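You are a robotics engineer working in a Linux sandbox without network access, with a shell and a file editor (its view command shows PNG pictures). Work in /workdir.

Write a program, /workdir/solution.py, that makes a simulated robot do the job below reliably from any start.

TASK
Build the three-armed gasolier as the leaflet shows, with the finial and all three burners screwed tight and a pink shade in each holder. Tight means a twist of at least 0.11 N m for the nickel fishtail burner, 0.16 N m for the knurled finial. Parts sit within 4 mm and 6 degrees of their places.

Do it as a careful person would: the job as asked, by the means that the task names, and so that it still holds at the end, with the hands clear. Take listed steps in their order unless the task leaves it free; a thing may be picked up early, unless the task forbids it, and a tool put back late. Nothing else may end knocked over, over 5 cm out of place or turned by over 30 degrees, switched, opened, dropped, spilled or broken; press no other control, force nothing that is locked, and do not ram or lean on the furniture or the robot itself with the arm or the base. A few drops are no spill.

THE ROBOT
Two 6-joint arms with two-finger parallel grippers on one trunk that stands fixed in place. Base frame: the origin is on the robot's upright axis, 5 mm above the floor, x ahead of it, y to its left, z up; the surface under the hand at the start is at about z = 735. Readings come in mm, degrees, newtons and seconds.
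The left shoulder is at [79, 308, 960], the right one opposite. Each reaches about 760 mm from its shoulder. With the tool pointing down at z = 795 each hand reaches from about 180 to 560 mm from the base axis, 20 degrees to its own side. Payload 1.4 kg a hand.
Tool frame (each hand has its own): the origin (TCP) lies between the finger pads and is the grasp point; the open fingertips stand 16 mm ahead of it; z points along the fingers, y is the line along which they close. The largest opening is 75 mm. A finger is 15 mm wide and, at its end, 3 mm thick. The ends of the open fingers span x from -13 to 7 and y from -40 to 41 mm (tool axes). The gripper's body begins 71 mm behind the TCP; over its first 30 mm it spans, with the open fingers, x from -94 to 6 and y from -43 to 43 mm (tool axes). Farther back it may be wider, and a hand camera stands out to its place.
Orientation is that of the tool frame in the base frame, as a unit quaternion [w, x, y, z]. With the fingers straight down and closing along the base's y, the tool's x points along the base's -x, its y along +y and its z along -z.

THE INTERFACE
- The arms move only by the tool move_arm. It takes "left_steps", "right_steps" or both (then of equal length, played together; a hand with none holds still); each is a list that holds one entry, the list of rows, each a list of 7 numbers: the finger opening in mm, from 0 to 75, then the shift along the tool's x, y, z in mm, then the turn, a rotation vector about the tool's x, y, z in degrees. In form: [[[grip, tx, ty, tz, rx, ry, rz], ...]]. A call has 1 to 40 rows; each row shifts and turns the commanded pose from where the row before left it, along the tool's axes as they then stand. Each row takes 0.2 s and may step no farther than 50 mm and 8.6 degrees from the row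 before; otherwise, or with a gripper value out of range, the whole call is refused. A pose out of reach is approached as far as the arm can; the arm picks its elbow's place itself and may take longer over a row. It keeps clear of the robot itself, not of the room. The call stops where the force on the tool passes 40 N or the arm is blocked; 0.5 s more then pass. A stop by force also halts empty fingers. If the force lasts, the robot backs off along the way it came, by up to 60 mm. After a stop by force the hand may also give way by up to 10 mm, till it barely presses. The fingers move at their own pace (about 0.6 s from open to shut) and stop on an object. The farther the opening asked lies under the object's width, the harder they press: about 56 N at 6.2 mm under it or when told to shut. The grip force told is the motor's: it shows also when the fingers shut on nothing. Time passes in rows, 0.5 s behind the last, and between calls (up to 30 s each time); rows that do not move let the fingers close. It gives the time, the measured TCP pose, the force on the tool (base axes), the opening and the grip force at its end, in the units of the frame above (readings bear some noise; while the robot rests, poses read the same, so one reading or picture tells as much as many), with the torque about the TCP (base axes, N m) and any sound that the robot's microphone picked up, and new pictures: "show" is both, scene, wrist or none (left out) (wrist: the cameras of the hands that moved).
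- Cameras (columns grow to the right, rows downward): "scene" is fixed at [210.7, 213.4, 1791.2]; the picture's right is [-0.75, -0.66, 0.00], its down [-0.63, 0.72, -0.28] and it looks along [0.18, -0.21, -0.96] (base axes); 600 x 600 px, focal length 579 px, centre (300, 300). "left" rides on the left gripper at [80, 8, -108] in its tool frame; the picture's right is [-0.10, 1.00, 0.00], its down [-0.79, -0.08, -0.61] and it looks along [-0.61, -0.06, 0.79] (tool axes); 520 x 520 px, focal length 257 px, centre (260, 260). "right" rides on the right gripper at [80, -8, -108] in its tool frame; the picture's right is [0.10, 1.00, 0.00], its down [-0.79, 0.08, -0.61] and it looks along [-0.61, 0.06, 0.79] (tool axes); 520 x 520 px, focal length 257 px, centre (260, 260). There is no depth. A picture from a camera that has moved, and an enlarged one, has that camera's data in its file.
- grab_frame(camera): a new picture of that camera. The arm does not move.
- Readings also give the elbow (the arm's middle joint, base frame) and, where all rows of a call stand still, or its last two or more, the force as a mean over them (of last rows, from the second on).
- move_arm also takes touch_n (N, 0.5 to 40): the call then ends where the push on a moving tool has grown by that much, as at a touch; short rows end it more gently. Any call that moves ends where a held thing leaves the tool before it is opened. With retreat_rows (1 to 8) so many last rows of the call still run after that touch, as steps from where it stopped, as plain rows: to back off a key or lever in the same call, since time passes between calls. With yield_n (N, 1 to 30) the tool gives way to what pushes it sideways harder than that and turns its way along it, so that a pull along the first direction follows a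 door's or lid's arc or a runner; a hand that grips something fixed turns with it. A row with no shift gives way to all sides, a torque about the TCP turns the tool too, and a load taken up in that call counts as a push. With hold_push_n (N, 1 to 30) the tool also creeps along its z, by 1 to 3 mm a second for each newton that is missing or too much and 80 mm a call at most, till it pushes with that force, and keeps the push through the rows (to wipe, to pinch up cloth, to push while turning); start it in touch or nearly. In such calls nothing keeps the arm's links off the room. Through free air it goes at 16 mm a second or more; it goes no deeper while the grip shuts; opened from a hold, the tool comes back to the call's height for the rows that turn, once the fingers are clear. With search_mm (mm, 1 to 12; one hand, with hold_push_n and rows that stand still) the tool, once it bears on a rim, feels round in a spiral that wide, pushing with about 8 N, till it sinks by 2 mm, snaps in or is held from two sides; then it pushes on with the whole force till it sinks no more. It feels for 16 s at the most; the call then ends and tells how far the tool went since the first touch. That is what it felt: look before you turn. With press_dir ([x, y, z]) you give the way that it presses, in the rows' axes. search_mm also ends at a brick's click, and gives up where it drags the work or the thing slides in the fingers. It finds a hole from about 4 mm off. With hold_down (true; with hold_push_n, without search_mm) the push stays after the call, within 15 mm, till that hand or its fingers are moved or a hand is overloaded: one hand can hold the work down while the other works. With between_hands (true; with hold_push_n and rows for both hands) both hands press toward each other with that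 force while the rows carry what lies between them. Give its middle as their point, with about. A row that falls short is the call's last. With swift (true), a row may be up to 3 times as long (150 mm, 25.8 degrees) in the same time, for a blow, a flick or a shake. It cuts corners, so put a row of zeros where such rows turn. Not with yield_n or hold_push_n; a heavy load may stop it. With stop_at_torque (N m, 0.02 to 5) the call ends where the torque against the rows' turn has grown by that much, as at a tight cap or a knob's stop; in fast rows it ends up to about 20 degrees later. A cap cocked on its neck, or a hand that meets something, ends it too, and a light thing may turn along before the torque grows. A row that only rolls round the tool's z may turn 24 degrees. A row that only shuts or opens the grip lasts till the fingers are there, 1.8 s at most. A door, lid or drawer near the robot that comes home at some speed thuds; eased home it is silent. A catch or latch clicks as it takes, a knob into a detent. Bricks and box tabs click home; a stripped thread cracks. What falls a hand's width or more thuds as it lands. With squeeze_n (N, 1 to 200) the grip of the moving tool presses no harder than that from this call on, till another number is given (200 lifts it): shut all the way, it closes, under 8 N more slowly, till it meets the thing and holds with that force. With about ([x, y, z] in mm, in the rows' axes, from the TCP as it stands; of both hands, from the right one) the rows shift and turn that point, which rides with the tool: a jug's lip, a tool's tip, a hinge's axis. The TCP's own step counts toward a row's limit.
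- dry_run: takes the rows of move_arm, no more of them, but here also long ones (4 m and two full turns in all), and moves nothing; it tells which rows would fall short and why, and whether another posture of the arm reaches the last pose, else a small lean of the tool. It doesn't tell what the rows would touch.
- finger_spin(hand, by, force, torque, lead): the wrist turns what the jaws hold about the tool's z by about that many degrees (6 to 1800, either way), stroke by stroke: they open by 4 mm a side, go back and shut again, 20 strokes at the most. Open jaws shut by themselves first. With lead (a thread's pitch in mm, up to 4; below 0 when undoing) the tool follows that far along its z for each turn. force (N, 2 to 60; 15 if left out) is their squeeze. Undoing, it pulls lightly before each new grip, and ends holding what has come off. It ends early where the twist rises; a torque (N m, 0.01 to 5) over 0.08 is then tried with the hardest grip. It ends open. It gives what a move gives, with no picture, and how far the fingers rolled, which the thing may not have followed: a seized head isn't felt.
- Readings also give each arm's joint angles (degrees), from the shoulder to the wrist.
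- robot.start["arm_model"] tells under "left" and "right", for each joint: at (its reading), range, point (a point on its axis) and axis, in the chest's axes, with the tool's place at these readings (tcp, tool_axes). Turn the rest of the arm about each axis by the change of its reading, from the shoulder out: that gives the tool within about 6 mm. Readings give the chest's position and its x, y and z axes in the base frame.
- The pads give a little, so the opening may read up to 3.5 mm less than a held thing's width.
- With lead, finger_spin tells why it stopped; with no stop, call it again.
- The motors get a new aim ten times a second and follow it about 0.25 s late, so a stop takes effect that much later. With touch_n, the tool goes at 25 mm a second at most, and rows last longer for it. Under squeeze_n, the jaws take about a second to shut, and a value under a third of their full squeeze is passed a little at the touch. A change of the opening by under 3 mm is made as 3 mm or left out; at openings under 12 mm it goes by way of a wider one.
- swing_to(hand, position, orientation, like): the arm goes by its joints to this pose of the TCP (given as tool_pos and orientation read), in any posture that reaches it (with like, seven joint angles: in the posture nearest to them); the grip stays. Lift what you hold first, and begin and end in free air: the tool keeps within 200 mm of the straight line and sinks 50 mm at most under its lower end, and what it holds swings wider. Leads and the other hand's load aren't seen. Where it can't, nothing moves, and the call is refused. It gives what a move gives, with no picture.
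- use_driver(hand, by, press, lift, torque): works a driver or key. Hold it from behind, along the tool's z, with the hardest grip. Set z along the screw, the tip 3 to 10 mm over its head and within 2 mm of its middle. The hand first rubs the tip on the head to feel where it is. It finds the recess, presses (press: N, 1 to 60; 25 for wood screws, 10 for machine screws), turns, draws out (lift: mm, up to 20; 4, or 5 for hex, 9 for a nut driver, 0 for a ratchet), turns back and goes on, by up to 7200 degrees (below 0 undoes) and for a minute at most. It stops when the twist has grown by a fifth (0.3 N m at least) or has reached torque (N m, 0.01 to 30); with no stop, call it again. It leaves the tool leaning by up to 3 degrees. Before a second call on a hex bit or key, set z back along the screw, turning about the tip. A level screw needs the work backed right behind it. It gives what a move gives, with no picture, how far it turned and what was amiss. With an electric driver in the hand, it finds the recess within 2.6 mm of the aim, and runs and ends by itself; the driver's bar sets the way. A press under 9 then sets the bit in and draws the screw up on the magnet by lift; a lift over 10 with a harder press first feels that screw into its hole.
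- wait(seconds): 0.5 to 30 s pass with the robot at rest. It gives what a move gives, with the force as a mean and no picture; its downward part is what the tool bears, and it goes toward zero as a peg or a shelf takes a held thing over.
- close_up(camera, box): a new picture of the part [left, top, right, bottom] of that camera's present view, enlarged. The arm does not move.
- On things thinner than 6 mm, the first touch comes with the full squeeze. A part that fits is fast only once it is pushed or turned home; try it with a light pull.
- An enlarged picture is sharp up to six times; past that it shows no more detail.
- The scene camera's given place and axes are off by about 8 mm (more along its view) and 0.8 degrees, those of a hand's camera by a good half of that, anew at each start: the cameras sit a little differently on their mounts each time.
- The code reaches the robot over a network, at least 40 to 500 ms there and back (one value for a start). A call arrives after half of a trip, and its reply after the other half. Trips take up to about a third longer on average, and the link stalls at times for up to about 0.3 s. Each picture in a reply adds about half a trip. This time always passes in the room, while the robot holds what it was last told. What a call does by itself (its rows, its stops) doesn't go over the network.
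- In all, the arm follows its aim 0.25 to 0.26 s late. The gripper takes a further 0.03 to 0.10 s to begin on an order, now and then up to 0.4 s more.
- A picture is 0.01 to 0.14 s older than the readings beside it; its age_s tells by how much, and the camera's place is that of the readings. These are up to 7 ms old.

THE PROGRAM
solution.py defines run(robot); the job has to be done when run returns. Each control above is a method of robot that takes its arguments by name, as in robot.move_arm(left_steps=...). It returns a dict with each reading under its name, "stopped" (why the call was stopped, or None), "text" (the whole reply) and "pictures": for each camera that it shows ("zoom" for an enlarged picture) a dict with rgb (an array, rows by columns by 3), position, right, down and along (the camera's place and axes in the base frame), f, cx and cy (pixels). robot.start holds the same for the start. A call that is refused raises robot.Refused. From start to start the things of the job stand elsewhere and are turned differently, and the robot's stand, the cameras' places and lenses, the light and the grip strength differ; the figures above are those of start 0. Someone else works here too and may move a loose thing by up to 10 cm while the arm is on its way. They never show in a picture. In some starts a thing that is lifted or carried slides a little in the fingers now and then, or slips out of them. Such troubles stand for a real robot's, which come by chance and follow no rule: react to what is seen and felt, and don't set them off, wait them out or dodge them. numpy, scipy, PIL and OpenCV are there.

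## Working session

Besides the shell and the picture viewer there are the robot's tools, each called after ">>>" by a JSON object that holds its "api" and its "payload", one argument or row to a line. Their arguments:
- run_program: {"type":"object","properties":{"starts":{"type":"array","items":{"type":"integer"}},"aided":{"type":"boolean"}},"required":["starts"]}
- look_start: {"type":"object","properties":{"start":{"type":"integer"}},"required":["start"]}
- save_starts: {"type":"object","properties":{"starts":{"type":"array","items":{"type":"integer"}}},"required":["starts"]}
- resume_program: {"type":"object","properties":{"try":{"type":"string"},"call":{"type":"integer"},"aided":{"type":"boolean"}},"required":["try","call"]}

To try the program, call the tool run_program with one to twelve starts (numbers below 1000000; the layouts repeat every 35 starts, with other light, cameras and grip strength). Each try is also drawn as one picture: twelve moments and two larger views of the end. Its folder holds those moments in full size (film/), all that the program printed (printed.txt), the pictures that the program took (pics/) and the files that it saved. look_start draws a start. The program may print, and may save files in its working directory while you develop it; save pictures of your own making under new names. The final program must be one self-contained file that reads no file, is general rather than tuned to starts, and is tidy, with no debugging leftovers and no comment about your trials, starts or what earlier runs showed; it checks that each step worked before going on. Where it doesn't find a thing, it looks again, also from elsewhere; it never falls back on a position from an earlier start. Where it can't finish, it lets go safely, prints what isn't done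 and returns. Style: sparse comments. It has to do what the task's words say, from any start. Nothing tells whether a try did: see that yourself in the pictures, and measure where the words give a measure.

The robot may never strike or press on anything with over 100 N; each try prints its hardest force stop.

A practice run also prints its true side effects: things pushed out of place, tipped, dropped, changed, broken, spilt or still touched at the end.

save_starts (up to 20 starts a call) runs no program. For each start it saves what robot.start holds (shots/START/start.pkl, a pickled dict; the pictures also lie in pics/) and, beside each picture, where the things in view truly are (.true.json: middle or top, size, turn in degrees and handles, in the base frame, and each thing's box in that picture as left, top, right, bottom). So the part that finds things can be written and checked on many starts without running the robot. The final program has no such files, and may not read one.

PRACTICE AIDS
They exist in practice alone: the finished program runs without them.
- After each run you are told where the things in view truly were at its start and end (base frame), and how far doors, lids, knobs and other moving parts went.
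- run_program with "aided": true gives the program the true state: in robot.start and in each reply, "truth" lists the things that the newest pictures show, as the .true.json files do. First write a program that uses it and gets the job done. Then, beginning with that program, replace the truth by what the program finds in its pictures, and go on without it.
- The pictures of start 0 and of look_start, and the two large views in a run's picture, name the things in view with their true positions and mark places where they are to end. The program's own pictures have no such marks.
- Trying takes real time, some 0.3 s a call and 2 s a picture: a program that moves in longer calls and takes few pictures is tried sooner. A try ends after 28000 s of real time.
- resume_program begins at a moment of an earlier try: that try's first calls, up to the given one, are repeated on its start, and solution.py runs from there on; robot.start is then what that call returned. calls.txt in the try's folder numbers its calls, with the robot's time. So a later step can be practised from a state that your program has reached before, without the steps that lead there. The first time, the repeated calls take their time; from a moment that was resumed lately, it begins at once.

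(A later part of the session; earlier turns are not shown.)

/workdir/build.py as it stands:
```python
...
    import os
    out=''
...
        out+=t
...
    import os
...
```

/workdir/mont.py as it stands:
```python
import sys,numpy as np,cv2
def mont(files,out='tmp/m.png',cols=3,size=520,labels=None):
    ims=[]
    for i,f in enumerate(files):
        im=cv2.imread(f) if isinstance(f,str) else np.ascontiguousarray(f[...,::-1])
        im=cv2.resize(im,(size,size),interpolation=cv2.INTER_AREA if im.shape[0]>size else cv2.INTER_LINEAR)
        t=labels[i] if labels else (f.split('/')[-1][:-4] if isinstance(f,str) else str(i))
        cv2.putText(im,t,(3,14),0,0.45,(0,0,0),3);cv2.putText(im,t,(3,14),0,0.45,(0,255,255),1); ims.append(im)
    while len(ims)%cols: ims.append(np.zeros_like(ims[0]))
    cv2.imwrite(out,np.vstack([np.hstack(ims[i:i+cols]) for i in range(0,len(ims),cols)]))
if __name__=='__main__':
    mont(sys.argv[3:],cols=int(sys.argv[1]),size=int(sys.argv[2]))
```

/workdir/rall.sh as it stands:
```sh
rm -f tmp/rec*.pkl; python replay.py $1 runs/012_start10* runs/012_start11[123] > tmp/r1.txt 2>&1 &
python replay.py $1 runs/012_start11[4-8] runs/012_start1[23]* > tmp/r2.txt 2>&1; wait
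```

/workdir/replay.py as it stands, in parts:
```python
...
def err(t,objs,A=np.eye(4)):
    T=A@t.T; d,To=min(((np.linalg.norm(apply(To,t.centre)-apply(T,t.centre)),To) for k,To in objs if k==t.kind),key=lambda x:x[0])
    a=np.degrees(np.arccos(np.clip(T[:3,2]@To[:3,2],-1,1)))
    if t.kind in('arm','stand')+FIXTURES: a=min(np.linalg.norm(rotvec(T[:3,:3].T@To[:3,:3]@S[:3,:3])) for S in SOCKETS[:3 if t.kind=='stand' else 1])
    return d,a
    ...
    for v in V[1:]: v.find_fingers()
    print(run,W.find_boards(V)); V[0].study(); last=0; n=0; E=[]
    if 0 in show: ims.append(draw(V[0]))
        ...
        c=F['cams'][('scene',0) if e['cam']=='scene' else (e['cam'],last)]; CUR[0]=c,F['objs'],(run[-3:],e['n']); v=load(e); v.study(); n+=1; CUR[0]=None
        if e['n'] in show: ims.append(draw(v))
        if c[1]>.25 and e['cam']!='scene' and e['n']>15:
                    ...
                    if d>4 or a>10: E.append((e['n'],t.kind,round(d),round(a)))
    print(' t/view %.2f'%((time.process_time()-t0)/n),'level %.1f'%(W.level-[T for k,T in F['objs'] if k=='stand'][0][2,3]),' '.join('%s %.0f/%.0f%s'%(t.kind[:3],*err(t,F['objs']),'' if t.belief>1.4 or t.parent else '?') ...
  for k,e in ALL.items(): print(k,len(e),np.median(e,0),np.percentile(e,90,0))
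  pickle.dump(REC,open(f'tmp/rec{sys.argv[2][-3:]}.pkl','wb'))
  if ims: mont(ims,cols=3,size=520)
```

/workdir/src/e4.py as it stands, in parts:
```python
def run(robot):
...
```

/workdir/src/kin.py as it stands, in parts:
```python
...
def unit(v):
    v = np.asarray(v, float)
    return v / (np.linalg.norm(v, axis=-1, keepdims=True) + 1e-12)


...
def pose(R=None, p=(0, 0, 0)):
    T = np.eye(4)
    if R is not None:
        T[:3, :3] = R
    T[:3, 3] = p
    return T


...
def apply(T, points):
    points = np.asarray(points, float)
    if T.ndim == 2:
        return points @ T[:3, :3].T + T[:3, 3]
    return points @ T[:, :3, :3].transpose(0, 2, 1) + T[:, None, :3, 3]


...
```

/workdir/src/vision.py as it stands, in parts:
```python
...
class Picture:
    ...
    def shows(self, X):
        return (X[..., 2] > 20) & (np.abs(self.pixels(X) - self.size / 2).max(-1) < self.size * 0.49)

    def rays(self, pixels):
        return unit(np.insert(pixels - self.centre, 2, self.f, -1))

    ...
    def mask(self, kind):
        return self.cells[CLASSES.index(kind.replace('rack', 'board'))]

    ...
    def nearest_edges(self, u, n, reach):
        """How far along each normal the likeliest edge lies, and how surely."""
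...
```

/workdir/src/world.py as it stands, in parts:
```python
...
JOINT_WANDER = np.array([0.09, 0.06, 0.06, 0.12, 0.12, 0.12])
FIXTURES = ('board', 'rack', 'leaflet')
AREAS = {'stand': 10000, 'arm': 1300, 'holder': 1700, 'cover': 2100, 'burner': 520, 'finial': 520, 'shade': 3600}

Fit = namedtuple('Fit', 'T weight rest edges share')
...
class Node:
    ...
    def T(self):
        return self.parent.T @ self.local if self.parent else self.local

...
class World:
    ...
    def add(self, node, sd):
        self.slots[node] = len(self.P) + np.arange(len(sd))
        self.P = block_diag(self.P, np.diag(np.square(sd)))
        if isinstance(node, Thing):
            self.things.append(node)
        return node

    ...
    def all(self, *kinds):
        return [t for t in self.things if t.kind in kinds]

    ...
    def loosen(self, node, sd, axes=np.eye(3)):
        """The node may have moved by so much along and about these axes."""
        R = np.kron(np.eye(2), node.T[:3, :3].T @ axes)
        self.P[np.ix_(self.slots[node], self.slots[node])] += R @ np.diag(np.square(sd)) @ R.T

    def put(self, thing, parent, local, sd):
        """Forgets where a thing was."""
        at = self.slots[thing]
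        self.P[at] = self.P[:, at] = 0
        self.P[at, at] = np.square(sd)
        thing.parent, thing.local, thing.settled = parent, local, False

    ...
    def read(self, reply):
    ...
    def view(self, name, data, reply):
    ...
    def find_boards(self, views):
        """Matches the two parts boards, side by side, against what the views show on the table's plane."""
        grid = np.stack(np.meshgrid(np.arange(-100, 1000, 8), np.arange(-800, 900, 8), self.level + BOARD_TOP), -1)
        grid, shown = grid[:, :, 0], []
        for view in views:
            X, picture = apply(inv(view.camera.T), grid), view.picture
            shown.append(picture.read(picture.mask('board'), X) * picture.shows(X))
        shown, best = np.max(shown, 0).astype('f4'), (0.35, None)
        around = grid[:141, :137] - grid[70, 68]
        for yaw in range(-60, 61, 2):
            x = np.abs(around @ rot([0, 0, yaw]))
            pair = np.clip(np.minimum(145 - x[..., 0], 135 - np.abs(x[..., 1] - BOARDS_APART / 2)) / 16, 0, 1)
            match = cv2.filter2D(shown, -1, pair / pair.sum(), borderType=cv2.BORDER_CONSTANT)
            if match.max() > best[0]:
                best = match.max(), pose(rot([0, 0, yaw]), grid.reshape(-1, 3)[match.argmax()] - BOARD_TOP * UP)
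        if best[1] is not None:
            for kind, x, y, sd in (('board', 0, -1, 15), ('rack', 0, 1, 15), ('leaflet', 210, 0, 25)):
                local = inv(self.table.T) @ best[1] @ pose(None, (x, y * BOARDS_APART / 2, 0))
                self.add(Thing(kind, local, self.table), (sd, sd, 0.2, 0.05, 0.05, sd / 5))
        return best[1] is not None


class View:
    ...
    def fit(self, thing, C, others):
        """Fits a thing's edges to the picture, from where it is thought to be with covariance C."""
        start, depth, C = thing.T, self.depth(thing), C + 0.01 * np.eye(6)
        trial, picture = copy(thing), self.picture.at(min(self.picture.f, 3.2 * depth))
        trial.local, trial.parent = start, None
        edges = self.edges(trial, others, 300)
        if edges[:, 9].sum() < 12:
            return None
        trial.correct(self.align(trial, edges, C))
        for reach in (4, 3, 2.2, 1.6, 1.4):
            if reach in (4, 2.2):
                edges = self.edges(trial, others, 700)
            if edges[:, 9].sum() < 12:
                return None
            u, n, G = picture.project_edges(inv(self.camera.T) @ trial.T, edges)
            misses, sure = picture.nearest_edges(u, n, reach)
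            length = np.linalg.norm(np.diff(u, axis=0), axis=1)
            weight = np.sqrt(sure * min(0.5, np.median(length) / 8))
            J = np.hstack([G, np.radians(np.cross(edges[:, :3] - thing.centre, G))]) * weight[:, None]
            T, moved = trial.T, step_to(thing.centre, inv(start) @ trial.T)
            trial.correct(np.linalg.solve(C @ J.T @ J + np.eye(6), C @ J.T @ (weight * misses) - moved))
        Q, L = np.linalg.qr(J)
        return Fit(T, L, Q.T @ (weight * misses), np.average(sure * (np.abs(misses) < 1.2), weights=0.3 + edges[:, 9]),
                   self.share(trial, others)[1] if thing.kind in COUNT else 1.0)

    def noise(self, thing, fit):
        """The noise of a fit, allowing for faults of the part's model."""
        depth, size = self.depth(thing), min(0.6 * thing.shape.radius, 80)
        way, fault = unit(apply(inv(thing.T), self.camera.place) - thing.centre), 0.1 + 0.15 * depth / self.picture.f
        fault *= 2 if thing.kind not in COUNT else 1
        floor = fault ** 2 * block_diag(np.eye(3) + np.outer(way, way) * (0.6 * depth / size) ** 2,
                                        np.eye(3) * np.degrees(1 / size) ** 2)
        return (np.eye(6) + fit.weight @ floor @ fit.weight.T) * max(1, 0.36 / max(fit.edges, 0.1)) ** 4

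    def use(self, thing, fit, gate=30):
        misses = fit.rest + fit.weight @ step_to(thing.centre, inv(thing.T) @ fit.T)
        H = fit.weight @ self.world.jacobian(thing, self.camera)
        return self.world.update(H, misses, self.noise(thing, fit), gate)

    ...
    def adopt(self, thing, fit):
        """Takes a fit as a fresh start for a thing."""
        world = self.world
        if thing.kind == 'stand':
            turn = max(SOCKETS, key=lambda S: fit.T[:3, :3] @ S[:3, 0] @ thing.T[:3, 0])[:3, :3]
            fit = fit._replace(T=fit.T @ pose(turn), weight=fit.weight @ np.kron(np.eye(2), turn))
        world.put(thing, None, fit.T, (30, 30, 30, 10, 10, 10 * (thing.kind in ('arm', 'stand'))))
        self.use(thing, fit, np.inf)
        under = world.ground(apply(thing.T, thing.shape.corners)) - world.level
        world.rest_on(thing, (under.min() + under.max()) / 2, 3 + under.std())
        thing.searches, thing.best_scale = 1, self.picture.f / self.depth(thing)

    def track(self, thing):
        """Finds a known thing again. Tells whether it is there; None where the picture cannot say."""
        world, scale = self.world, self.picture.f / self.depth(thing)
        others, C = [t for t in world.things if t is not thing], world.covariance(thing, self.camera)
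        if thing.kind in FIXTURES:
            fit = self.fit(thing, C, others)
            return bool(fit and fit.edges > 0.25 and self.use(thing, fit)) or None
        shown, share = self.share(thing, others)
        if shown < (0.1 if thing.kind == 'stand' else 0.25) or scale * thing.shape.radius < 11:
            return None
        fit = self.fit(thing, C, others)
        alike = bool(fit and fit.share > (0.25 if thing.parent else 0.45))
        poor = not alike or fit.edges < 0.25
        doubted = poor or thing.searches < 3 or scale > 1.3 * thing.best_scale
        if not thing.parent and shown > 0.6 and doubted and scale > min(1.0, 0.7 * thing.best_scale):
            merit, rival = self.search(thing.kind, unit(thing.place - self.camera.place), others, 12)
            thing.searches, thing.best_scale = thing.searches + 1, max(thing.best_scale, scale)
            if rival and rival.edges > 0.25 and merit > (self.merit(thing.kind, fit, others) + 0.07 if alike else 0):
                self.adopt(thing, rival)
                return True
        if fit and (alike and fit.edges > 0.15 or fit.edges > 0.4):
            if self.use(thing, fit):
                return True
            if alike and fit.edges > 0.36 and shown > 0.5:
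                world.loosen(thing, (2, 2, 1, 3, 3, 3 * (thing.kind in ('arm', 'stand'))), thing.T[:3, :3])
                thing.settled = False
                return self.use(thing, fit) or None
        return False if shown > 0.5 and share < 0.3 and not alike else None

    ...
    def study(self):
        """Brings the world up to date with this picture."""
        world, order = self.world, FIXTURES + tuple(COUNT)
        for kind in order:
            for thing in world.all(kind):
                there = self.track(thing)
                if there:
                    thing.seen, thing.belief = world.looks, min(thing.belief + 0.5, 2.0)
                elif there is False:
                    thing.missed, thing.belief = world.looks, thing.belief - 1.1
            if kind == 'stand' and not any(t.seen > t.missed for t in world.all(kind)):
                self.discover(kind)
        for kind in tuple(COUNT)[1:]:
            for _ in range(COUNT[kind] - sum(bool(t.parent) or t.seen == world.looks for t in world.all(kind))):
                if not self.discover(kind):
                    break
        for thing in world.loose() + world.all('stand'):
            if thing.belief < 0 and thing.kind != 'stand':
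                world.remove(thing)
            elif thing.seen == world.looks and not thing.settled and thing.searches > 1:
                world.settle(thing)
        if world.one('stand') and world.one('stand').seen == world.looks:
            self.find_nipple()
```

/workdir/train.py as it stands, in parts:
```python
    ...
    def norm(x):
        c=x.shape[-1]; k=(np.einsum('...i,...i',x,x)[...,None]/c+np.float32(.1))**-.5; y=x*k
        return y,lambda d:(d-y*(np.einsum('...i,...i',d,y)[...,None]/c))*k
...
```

View /workdir/tmp/m.png

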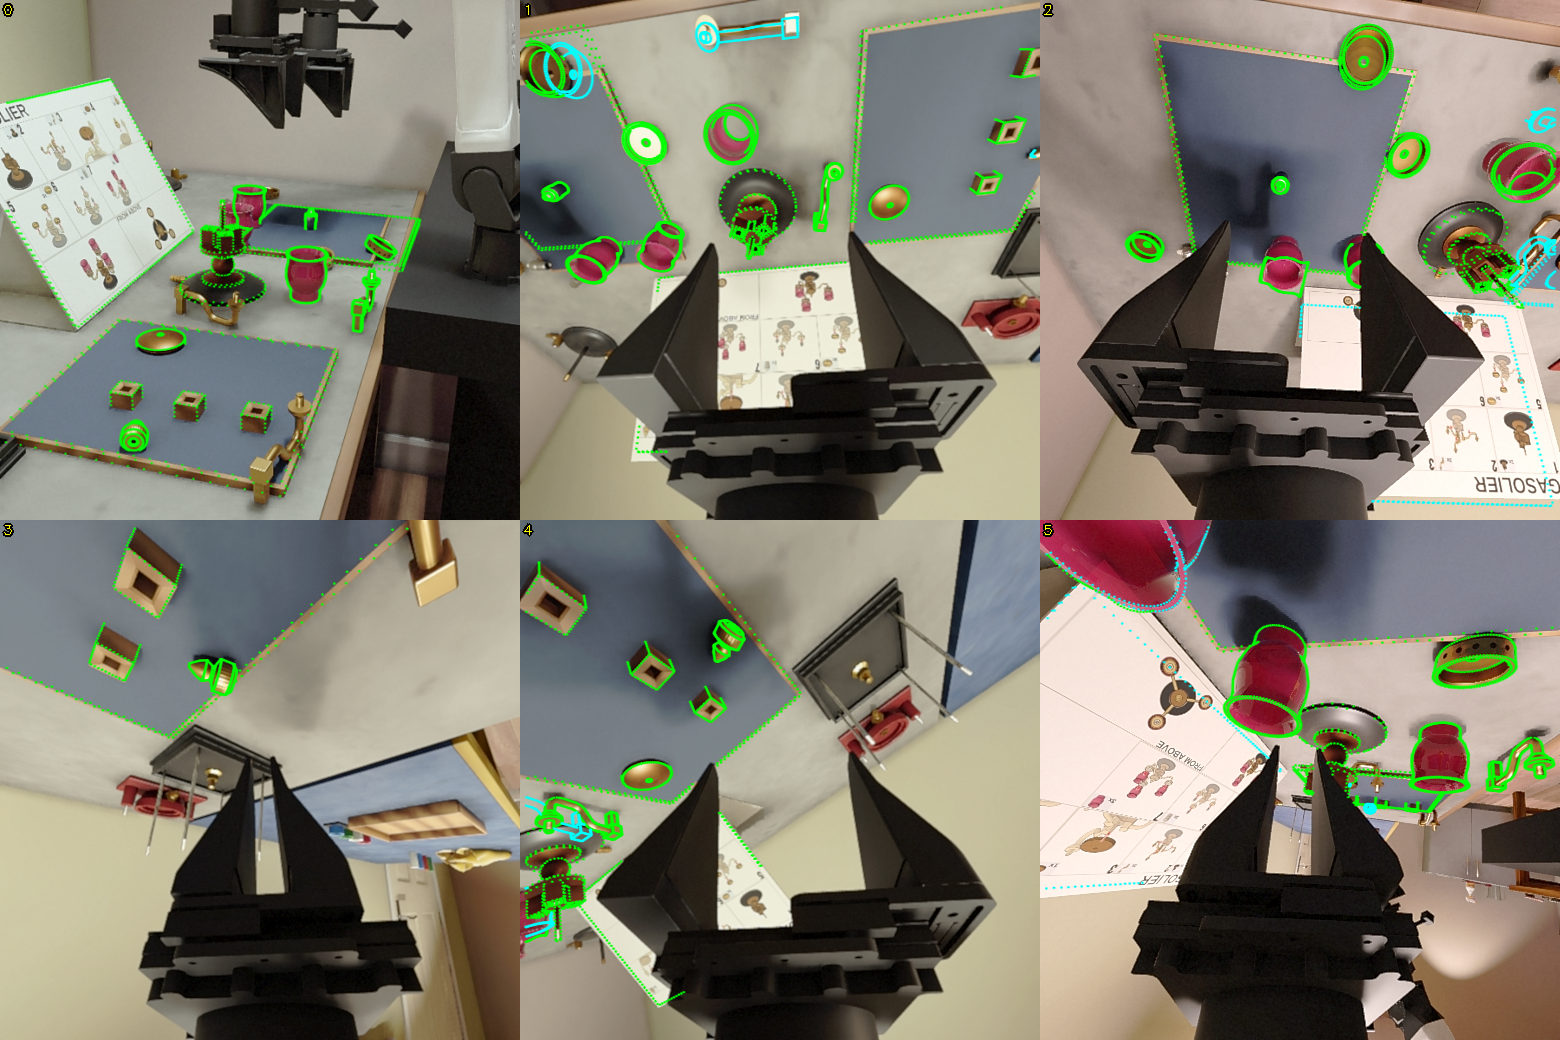

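```bash
cd /workdir && python - <<'EOF'
s=open('src/world.py').read()
s=s.replace("""            misses, sure = picture.nearest_edges(u, n, reach)
""","""            misses, sure = picture.nearest_edges(u, n, reach)
            if thing.kind in FIXTURES:
                level, out = self.picture.at(NET_SCALE * depth), n * (4 + 6 * picture.f / depth)
                sure *= np.abs(np.subtract(*(level.read(level.mask(thing.kind), picture.rays(u + d))
                                             for d in (-out, out)))) > 0.3
""")
s=s.replace("""        if thing.kind in FIXTURES:
            fit = self.fit(thing, C, others)
            return bool(fit and fit.edges > 0.25 and self.use(thing, fit)) or None
""","""        turn = 80 / thing.shape.radius
        C += np.diag([0.7, 0.7, 0.7, turn, turn, turn * (thing.kind not in ROUND)]) ** 2
        if thing.kind in FIXTURES:
            if scale < 0.45 or np.linalg.norm(thing.place - self.camera.place) > 2.2 * self.picture.f:
                return None
            fit = self.fit(thing, C, others)
            if fit and fit.edges > 0.25 and self.use(thing, fit, 20):
                return True
            if fit:
                world.loosen(thing, (2, 2, 0, 0, 0, 0.5))
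            return None
""")
s=s.replace("""            if alike and fit.edges > 0.36 and shown > 0.5:
                world.loosen(thing, (2, 2, 1, 3, 3, 3 * (thing.kind in ('arm', 'stand'))), thing.T[:3, :3])
""","""            if alike and fit.edges > 0.36 and shown > 0.4 and scale > min(1.0, 0.7 * thing.best_scale):
                world.loosen(thing, np.array([2, 2, 2, 2 * turn, 2 * turn, 3 * (thing.kind not in ROUND)]),
                             thing.T[:3, :3])
                world.doubt(self.camera, 0.03)
""")
s=s.replace("10 * (thing.kind in ('arm', 'stand'))","10 * (thing.kind not in ROUND)").replace("FIXTURES = ('board', 'rack', 'leaflet')\n","FIXTURES = ('board', 'rack', 'leaflet')\nROUND = ('cover', 'finial', 'holder', 'burner', 'shade')\n")
s=s.replace("            if self.use(thing, fit):\n                return True","            if self.use(thing, fit, 16):\n                return True")
s=s.replace("""        self.slots[node] = len(self.P) + np.arange(len(sd))
""","""        self.slots[node], node.prior = len(self.P) + np.arange(len(sd)), np.array(sd, float)
""")
s=s.replace("""    def put(self, thing""","""    def doubt(self, node, share):
        \"\"\"Gives up some of what was learnt about a camera and its arm.\"\"\"
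        while node:
            at = self.slots[node]
            self.P[at, at] += (share * node.prior) ** 2
            node = node.parent

    def put(self, thing""")
s=s.replace("""        fault *= 2 if thing.kind not in COUNT else 1
""","""        fault *= 2 if thing.kind not in COUNT else max(1, 30 * depth / self.picture.f / thing.shape.radius)
""")
s=s.replace("""        for kind in order:
            for thing in world.all(kind):
""","""        for kind in order:
            for thing in sorted(world.all(kind), key=self.depth):
""")
s=s.replace("""            shown.append(picture.read(picture.mask('board'), X) * picture.shows(X))
""","""            steep = np.clip(-2 * unit(grid - view.camera.place)[..., 2], 0, 1) ** 2
            shown.append(picture.read(picture.mask('board'), X) * picture.shows(X) * steep)
""")
s=s.replace("""        world, order = self.world, FIXTURES + tuple(COUNT)
        for kind in order:
""","""        world = self.world
        for thing in sorted(world.all(*FIXTURES), key=lambda t: np.linalg.norm(t.place - self.camera.place)):
            self.track(thing)
        for kind in COUNT:
""")
s=s.replace("""            if thing.belief < 0 and thing.kind != 'stand':
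""","""            doubled = any(np.linalg.norm(t.place - thing.place) < 14 and (t.seen, t.belief) >= (thing.seen, thing.belief)
                          for t in world.all(*COUNT) if t is not thing)
            if (thing.belief < 0 or doubled) and thing.kind != 'stand':
""")
open('src/world.py','w').write(s)
s=open('replay.py').read()
s=s.replace("print(run,W.find_boards(V)); V[0].study();","print(run[-3:],W.find_boards(V),['%.0f/%.0f'%err(t,F['objs']) for t in W.things],end=''); A=np.eye(4);")
a=s.index("    print(' t/view"); b=s.index("  for k,e in ALL")
s=s[:a]+"""    P=[t for t in W.things if t.kind in COUNT]; D=np.array([min((apply(T,t.centre)-t.place for k,T in F['objs'] if k==t.kind),key=np.linalg.norm) for t in P]); A=pose(None,np.median(D,0))
    print(' t %.2f'%((time.process_time()-t0)/n),A[:3,3],{k:len(W.all(k)) for k in COUNT if len(W.all(k))!=COUNT[k]},' '.join('%s %.0f/%.0f%s@%.1f'%(t.kind[:3],*err(t,F['objs'],A),'' if t.belief>1.4 or t.parent else '?',t.best_scale) for t in W.things if t.kind!='nipple' and max(err(t,F['objs'],A))>4),E[:6],flush=True)
"""+s[b:]
open('replay.py','w').write(s)
EOF
bash rall.sh 100; cat tmp/r1.txt; head -6 tmp/r2.txt
```

```text
106 True ['9/2', '21/2', '13/1'] t 0.47 [-2.3 -4.6 -2.6] {} rac 13/1@0.0 fin 16/155@1.8 [(16, 'burner', 13, 176), (78, 'finial', 15, 76), (80, 'finial', 14, 155)]
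107 True ['8/0', '8/0', '16/4'] t 0.54 [4.4 3.7 2.6] {} hol 3/9?@0.8 hol 4/7?@0.9 [(16, 'shade', 15, 18), (17, 'shade', 2, 43), (24, 'finial', 7, 2), (47, 'shade', 14, 6), (98, 'holder', 5, 7)]
109 True ['13/2', '7/2', '25/2'] t 0.56 [-5.  -1.6 -0.4] {'shade': 4} lea 5/0@0.0 sha 28/102?@0.5 [(24, 'shade', 5, 5), (36, 'burner', 6, 1)]
111 True ['9/1', '6/1', '25/2'] t 0.45 [-6.3  0.5 -1.2] {} hol 3/11?@2.0 [(55, 'burner', 5, 9), (90, 'holder', 2, 11)]
112 True ['19/0', '16/0', '25/7'] t 0.42 [ 4.1 -2.   2.5] {} lea 4/0@0.0 []
113 True ['21/1', '13/1', '24/2'] t 0.59 [4.5 2.4 2.3] {'burner': 4} bur 4/5?@1.8 bur 375/104?@0.8 [(16, 'shade', 9, 2), (16, 'burner', 9, 79), (18, 'shade', 7, 1), (20, 'holder', 6, 2), (32, 'burner', 9, 167)]
burner 154 [0.5 0.5] [1.6 2.3]
shade 155 [0.5 0.2] [1.4 1.1]
holder 120 [0.5 0.3] [1.6 1. ]
stand 79 [0.5 0.2] [0.9 0.3]
arm 91 [0.4 0.3] [1.  0.7]
cover 44 [0.6 0.2] [1.5 0.6]
finial 34 [0.3 0.2] [1.9 0.7]
114 True ['19/1', '17/1', '35/1'] t 0.52 [ 2.1 -1.9 -0.1] {}  [(16, 'burner', 4, 22), (20, 'shade', 9, 2), (20, 'burner', 3, 14), (47, 'holder', 3, 171), (51, 'shade', 9, 3), (55, 'holder', 4, 2)]
116 True ['35/2', '24/0', '36/1'] t 0.51 [5.1 2.2 3.3] {} boa 36/0@0.0 lea 9/0@0.0 hol 3/8@1.7 [(16, 'burner', 9, 12), (24, 'stand', 8, 4), (84, 'holder', 10, 8), (86, 'burner', 8, 98), (87, 'burner', 8, 102), (88, 'burner', 8, 103)]
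117 True ['20/3', '30/1', '22/4'] t 0.49 [1.4 5.  1.1] {}  [(36, 'holder', 18, 2)]
118 True ['24/2', '24/3', '27/6'] t 0.50 [10.3 -3.2  0.1] {} bur 1/8@4.4 [(20, 'shade', 7, 3), (33, 'holder', 7, 8), (34, 'holder', 7, 6), (35, 'holder', 7, 6), (35, 'burner', 2, 12), (37, 'burner', 2, 10)]
125 True ['19/1', '24/1', '13/1'] t 0.48 [5.4 2.2 2.8] {} lea 5/0@0.0 []
136 True ['23/0', '24/0', '20/1'] t 0.56 [-3.7  1.3 -2.1] {} bur 2/8@1.8 [(63, 'holder', 6, 11), (65, 'holder', 6, 11), (71, 'holder', 6, 1)]
```

```bash
cd /workdir && sed -i "s/if e\['n'\] in show: ims.append(draw(v))/if e['n'] in show or (int(run[-3:]),e['n']) in show: ims.append(draw(v))/; s/mont(ims,cols=3,size=520)/mont(ims,cols=3,size=460)/" replay.py && SHOW='[(106,78),(106,80),(111,90),(116,2),(116,86),(136,65),(118,35),(118,37),(106,16)]' python replay.py 92 runs/012_start{106,111,116,118,136} >/dev/null
```

```text
(no output)
```

View /workdir/tmp/m.png

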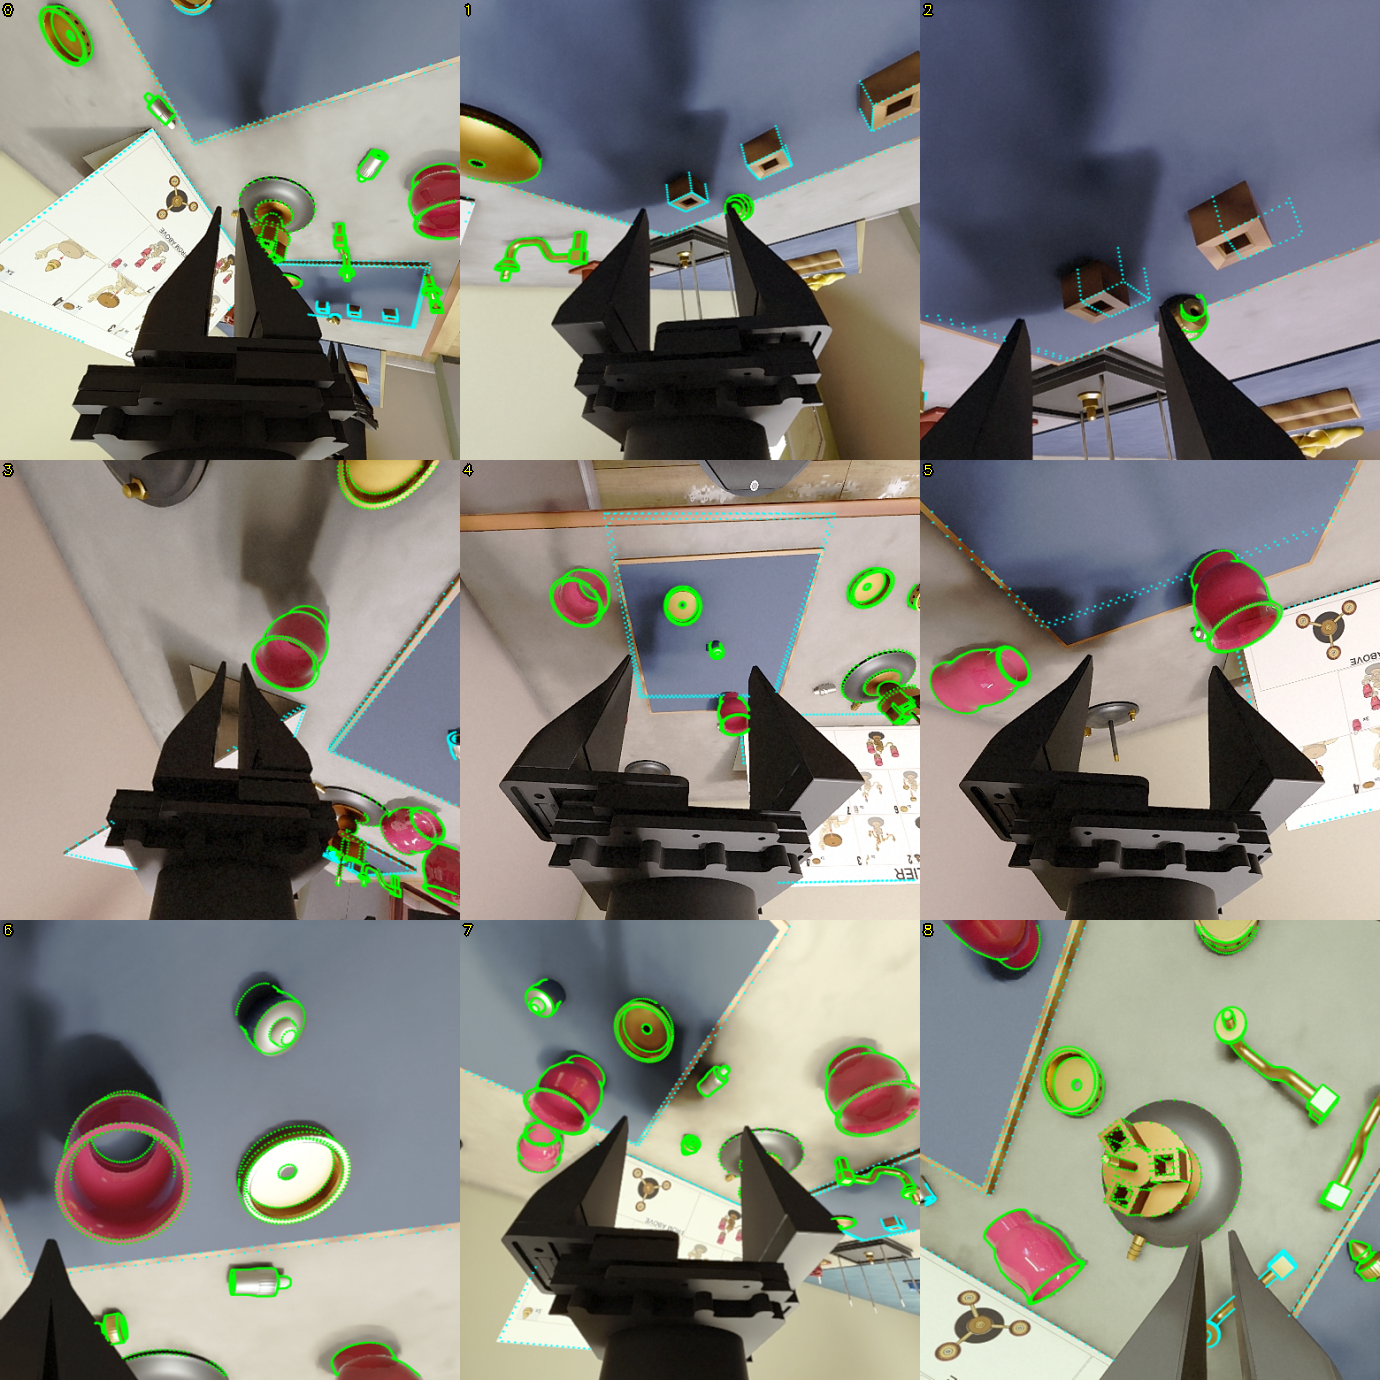

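```bash
cd /workdir && ls && wc -l src/*.py && cat build.py && cat src/head.py src/kin.py
```

```text
addcoord.py
build.py
data
errfit.py
errfit2.py
errfit3.py
errfit4.py
evalnet.py
fitfinger.py
fitleaf.py
fitpar.py
fitrun.py
fr.py
fr2.py
fr3.py
label.py
mont.py
nets
off.py
pack.py
par.json
pics
rall.sh
recstat.py
replay.py
runs
sampler.py
shots
showbig.py
showfit.py
shownet.py
showrob.py
solution.py
src
start0
tmp
train.py
    55 src/dev0.py
    25 src/e1.py
     9 src/e2.py
    16 src/e3.py
    57 src/e4.py
    29 src/e5.py
    28 src/e6.py
    16 src/head.py
    99 src/kin.py
    93 src/parts.py
    46 src/parts0.py
   178 src/shapes.py
   137 src/vision.py
   661 src/weights.py
   586 src/world.py
  2035 total
import sys,re
MODS=['head','kin','shapes','parts','vision','world','motion','skills','task']
def text(mods):
    import os
    out=''
    for m in mods:
        if not os.path.exists(f'/workdir/src/{m}.py'): continue
        t=open(f'/workdir/src/{m}.py').read()
        if m in('kin','shapes'): t='\n'+re.sub(r'^(import|from) .*\n','',t,flags=re.M)
        out+=t
    return re.sub(r'\n{4,}','\n\n\n',out)
def load(g,extra=()):
    import os
    for m in MODS+list(extra)+['weights']:
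        f=f'/workdir/src/{m}.py'
        if os.path.exists(f): exec(compile(open(f).read(),f,'exec'),g)
if __name__=='__main__': open('/workdir/solution.py','w').write(text(MODS+sys.argv[1:]+['weights']))
"""Builds the three-armed gasolier: arms, hub cover, finial, holders, burners, shades."""
import base64
import lzma
import struct
from collections import namedtuple
from copy import copy
from functools import cached_property, lru_cache

import cv2
import numpy as np
from numpy.lib.stride_tricks import sliding_window_view
from scipy.linalg import block_diag
from scipy.spatial import ConvexHull, cKDTree
from scipy.spatial.transform import Rotation
from scipy.special import softmax

import numpy as np
from scipy.spatial.transform import Rotation

HANDS = ('left', 'right')
SIDE = {'left': 1.0, 'right': -1.0}
UP = np.array([0.0, 0.0, 1.0])
Q_LOW = np.array([-148.0, -88.0, 2.0, -88.0, 2.0, -118.0])
Q_HIGH = np.array([148.0, 118.0, 175.0, 88.0, 178.0, 118.0])
UPPER_ARM, FOREARM, WRIST_LINK, FOREARM_BEND = 264.0, 252.25, 74.0, 13.76
WRIST_IN_TOOL = np.array([-44.0, 0.0, -166.3])


def unit(v):
    v = np.asarray(v, float)
    return v / (np.linalg.norm(v, axis=-1, keepdims=True) + 1e-12)


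def rot(vec_deg):
    return Rotation.from_rotvec(np.radians(vec_deg)).as_matrix()


def rotvec(R):
    return np.degrees(Rotation.from_matrix(R).as_rotvec())


def pose(R=None, p=(0, 0, 0)):
    T = np.eye(4)
    if R is not None:
        T[:3, :3] = R
    T[:3, 3] = p
    return T


def inv(T):
    return pose(T[:3, :3].T, -T[:3, :3].T @ T[:3, 3])


def apply(T, points):
    points = np.asarray(points, float)
    if T.ndim == 2:
        return points @ T[:3, :3].T + T[:3, 3]
    return points @ T[:, :3, :3].transpose(0, 2, 1) + T[:, None, :3, 3]


def wrap(a):
    return (a + 180.0) % 360.0 - 180.0


def tool_rotation(heading, pitch=0.0, lean=0.0):
    """Fingers down, body toward heading; pitch swings the fingertips toward heading."""
    return rot([0, 0, heading]) @ rot([lean, 0, 0]) @ rot([0, -pitch, 0]) @ np.diag([-1.0, 1.0, -1.0])


def arm_frames(hand, q):
    """Joint points, joint axes and the tool's pose, for one set of joint angles or many."""
    s = SIDE[hand]
    q = np.moveaxis(np.radians(q), -1, 0)[..., None]
    out = np.cos(q[0]) * [1, 0, 0] - s * np.sin(q[0]) * [0, 1, 0]
    side = out[..., [1, 0, 2]] * [-1, 1, 0]
    link = lambda angle: out * np.sin(angle) + UP * np.cos(angle)
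    base = [60.0, 300.0 * s, 960.0] + 0 * out
    shoulder = base + 20.0 * out
    elbow = shoulder + UPPER_ARM * link(q[1])
    knuckle = elbow + FOREARM * link(q[1] + q[2] - np.radians(FOREARM_BEND))
    down, ahead = link(q[1] + q[2] + q[3]), link(q[1] + q[2] + q[3] - np.pi / 2)
    wrist = knuckle + WRIST_LINK * down
    b, c = s * (q[4] - np.pi / 2), -s * q[5]
    z, y = down * np.cos(b) + side * np.sin(b), side * np.cos(b) - down * np.sin(b)
    T = np.zeros(out.shape[:-1] + (4, 4))
    T[..., :3, :3] = np.stack([y * np.sin(c) - ahead * np.cos(c), y * np.cos(c) + ahead * np.sin(c), z], -1)
    T[..., :3, 3], T[..., 3, 3] = wrist - T[..., :3, :3] @ WRIST_IN_TOOL, 1.0
    points = np.stack([base, shoulder, elbow, knuckle, wrist, wrist], -2)
    return points, np.stack([0 * out - s * UP, side, side, side, s * ahead, -s * z], -2), T


def joints_for(hand, T):
    """Joint angles (elbow up) for one tool pose or many, and the degrees left to the nearest limit."""
    s = SIDE[hand]
    R, deg = T[..., :3, :3], np.degrees
    w = T[..., :3, 3] + R @ WRIST_IN_TOOL - [60.0, 300.0 * s, 960.0]
    a = np.arctan2(w[..., 1], w[..., 0])
    ca, sa = np.cos(a), np.sin(a)
    outward = R[..., 0, :] * ca[..., None] + R[..., 1, :] * sa[..., None]
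    across = R[..., 1, 2] * ca - R[..., 0, 2] * sa
    pitch = np.arctan2(outward[..., 2], R[..., 2, 2]) % (2 * np.pi)
    ahead = R[..., 2, :] * np.sin(pitch)[..., None] - outward * np.cos(pitch)[..., None]
    roll = np.arctan2(ahead[..., 1], -ahead[..., 0])
    radius = np.hypot(w[..., 0], w[..., 1])
    r = radius - 20.0 - WRIST_LINK * np.sin(pitch)
    h = w[..., 2] - WRIST_LINK * np.cos(pitch)
    cos_bend = (r * r + h * h - UPPER_ARM ** 2 - FOREARM ** 2) / (2 * UPPER_ARM * FOREARM)
    bend = np.arccos(np.clip(cos_bend, -1, 1))
    q1 = deg(np.arctan2(r, h) - np.arctan2(FOREARM * np.sin(bend), UPPER_ARM + FOREARM * np.cos(bend)))
    q2 = deg(bend) + FOREARM_BEND
    q = np.stack([-s * deg(a), q1, q2, wrap(deg(pitch) - q1 - q2),
                  90 + s * deg(np.arcsin(np.clip(across, -1, 1))), -s * deg(roll)], -1)
    margin = np.minimum(q - Q_LOW, Q_HIGH - q).min(-1)
    margin = np.minimum(margin, np.where(cos_bend < 1, (deg(bend) - 12) / 2, -6 - 100 * (cos_bend - 1)))
    return q, np.minimum(margin, (radius - 60) / 5)
```

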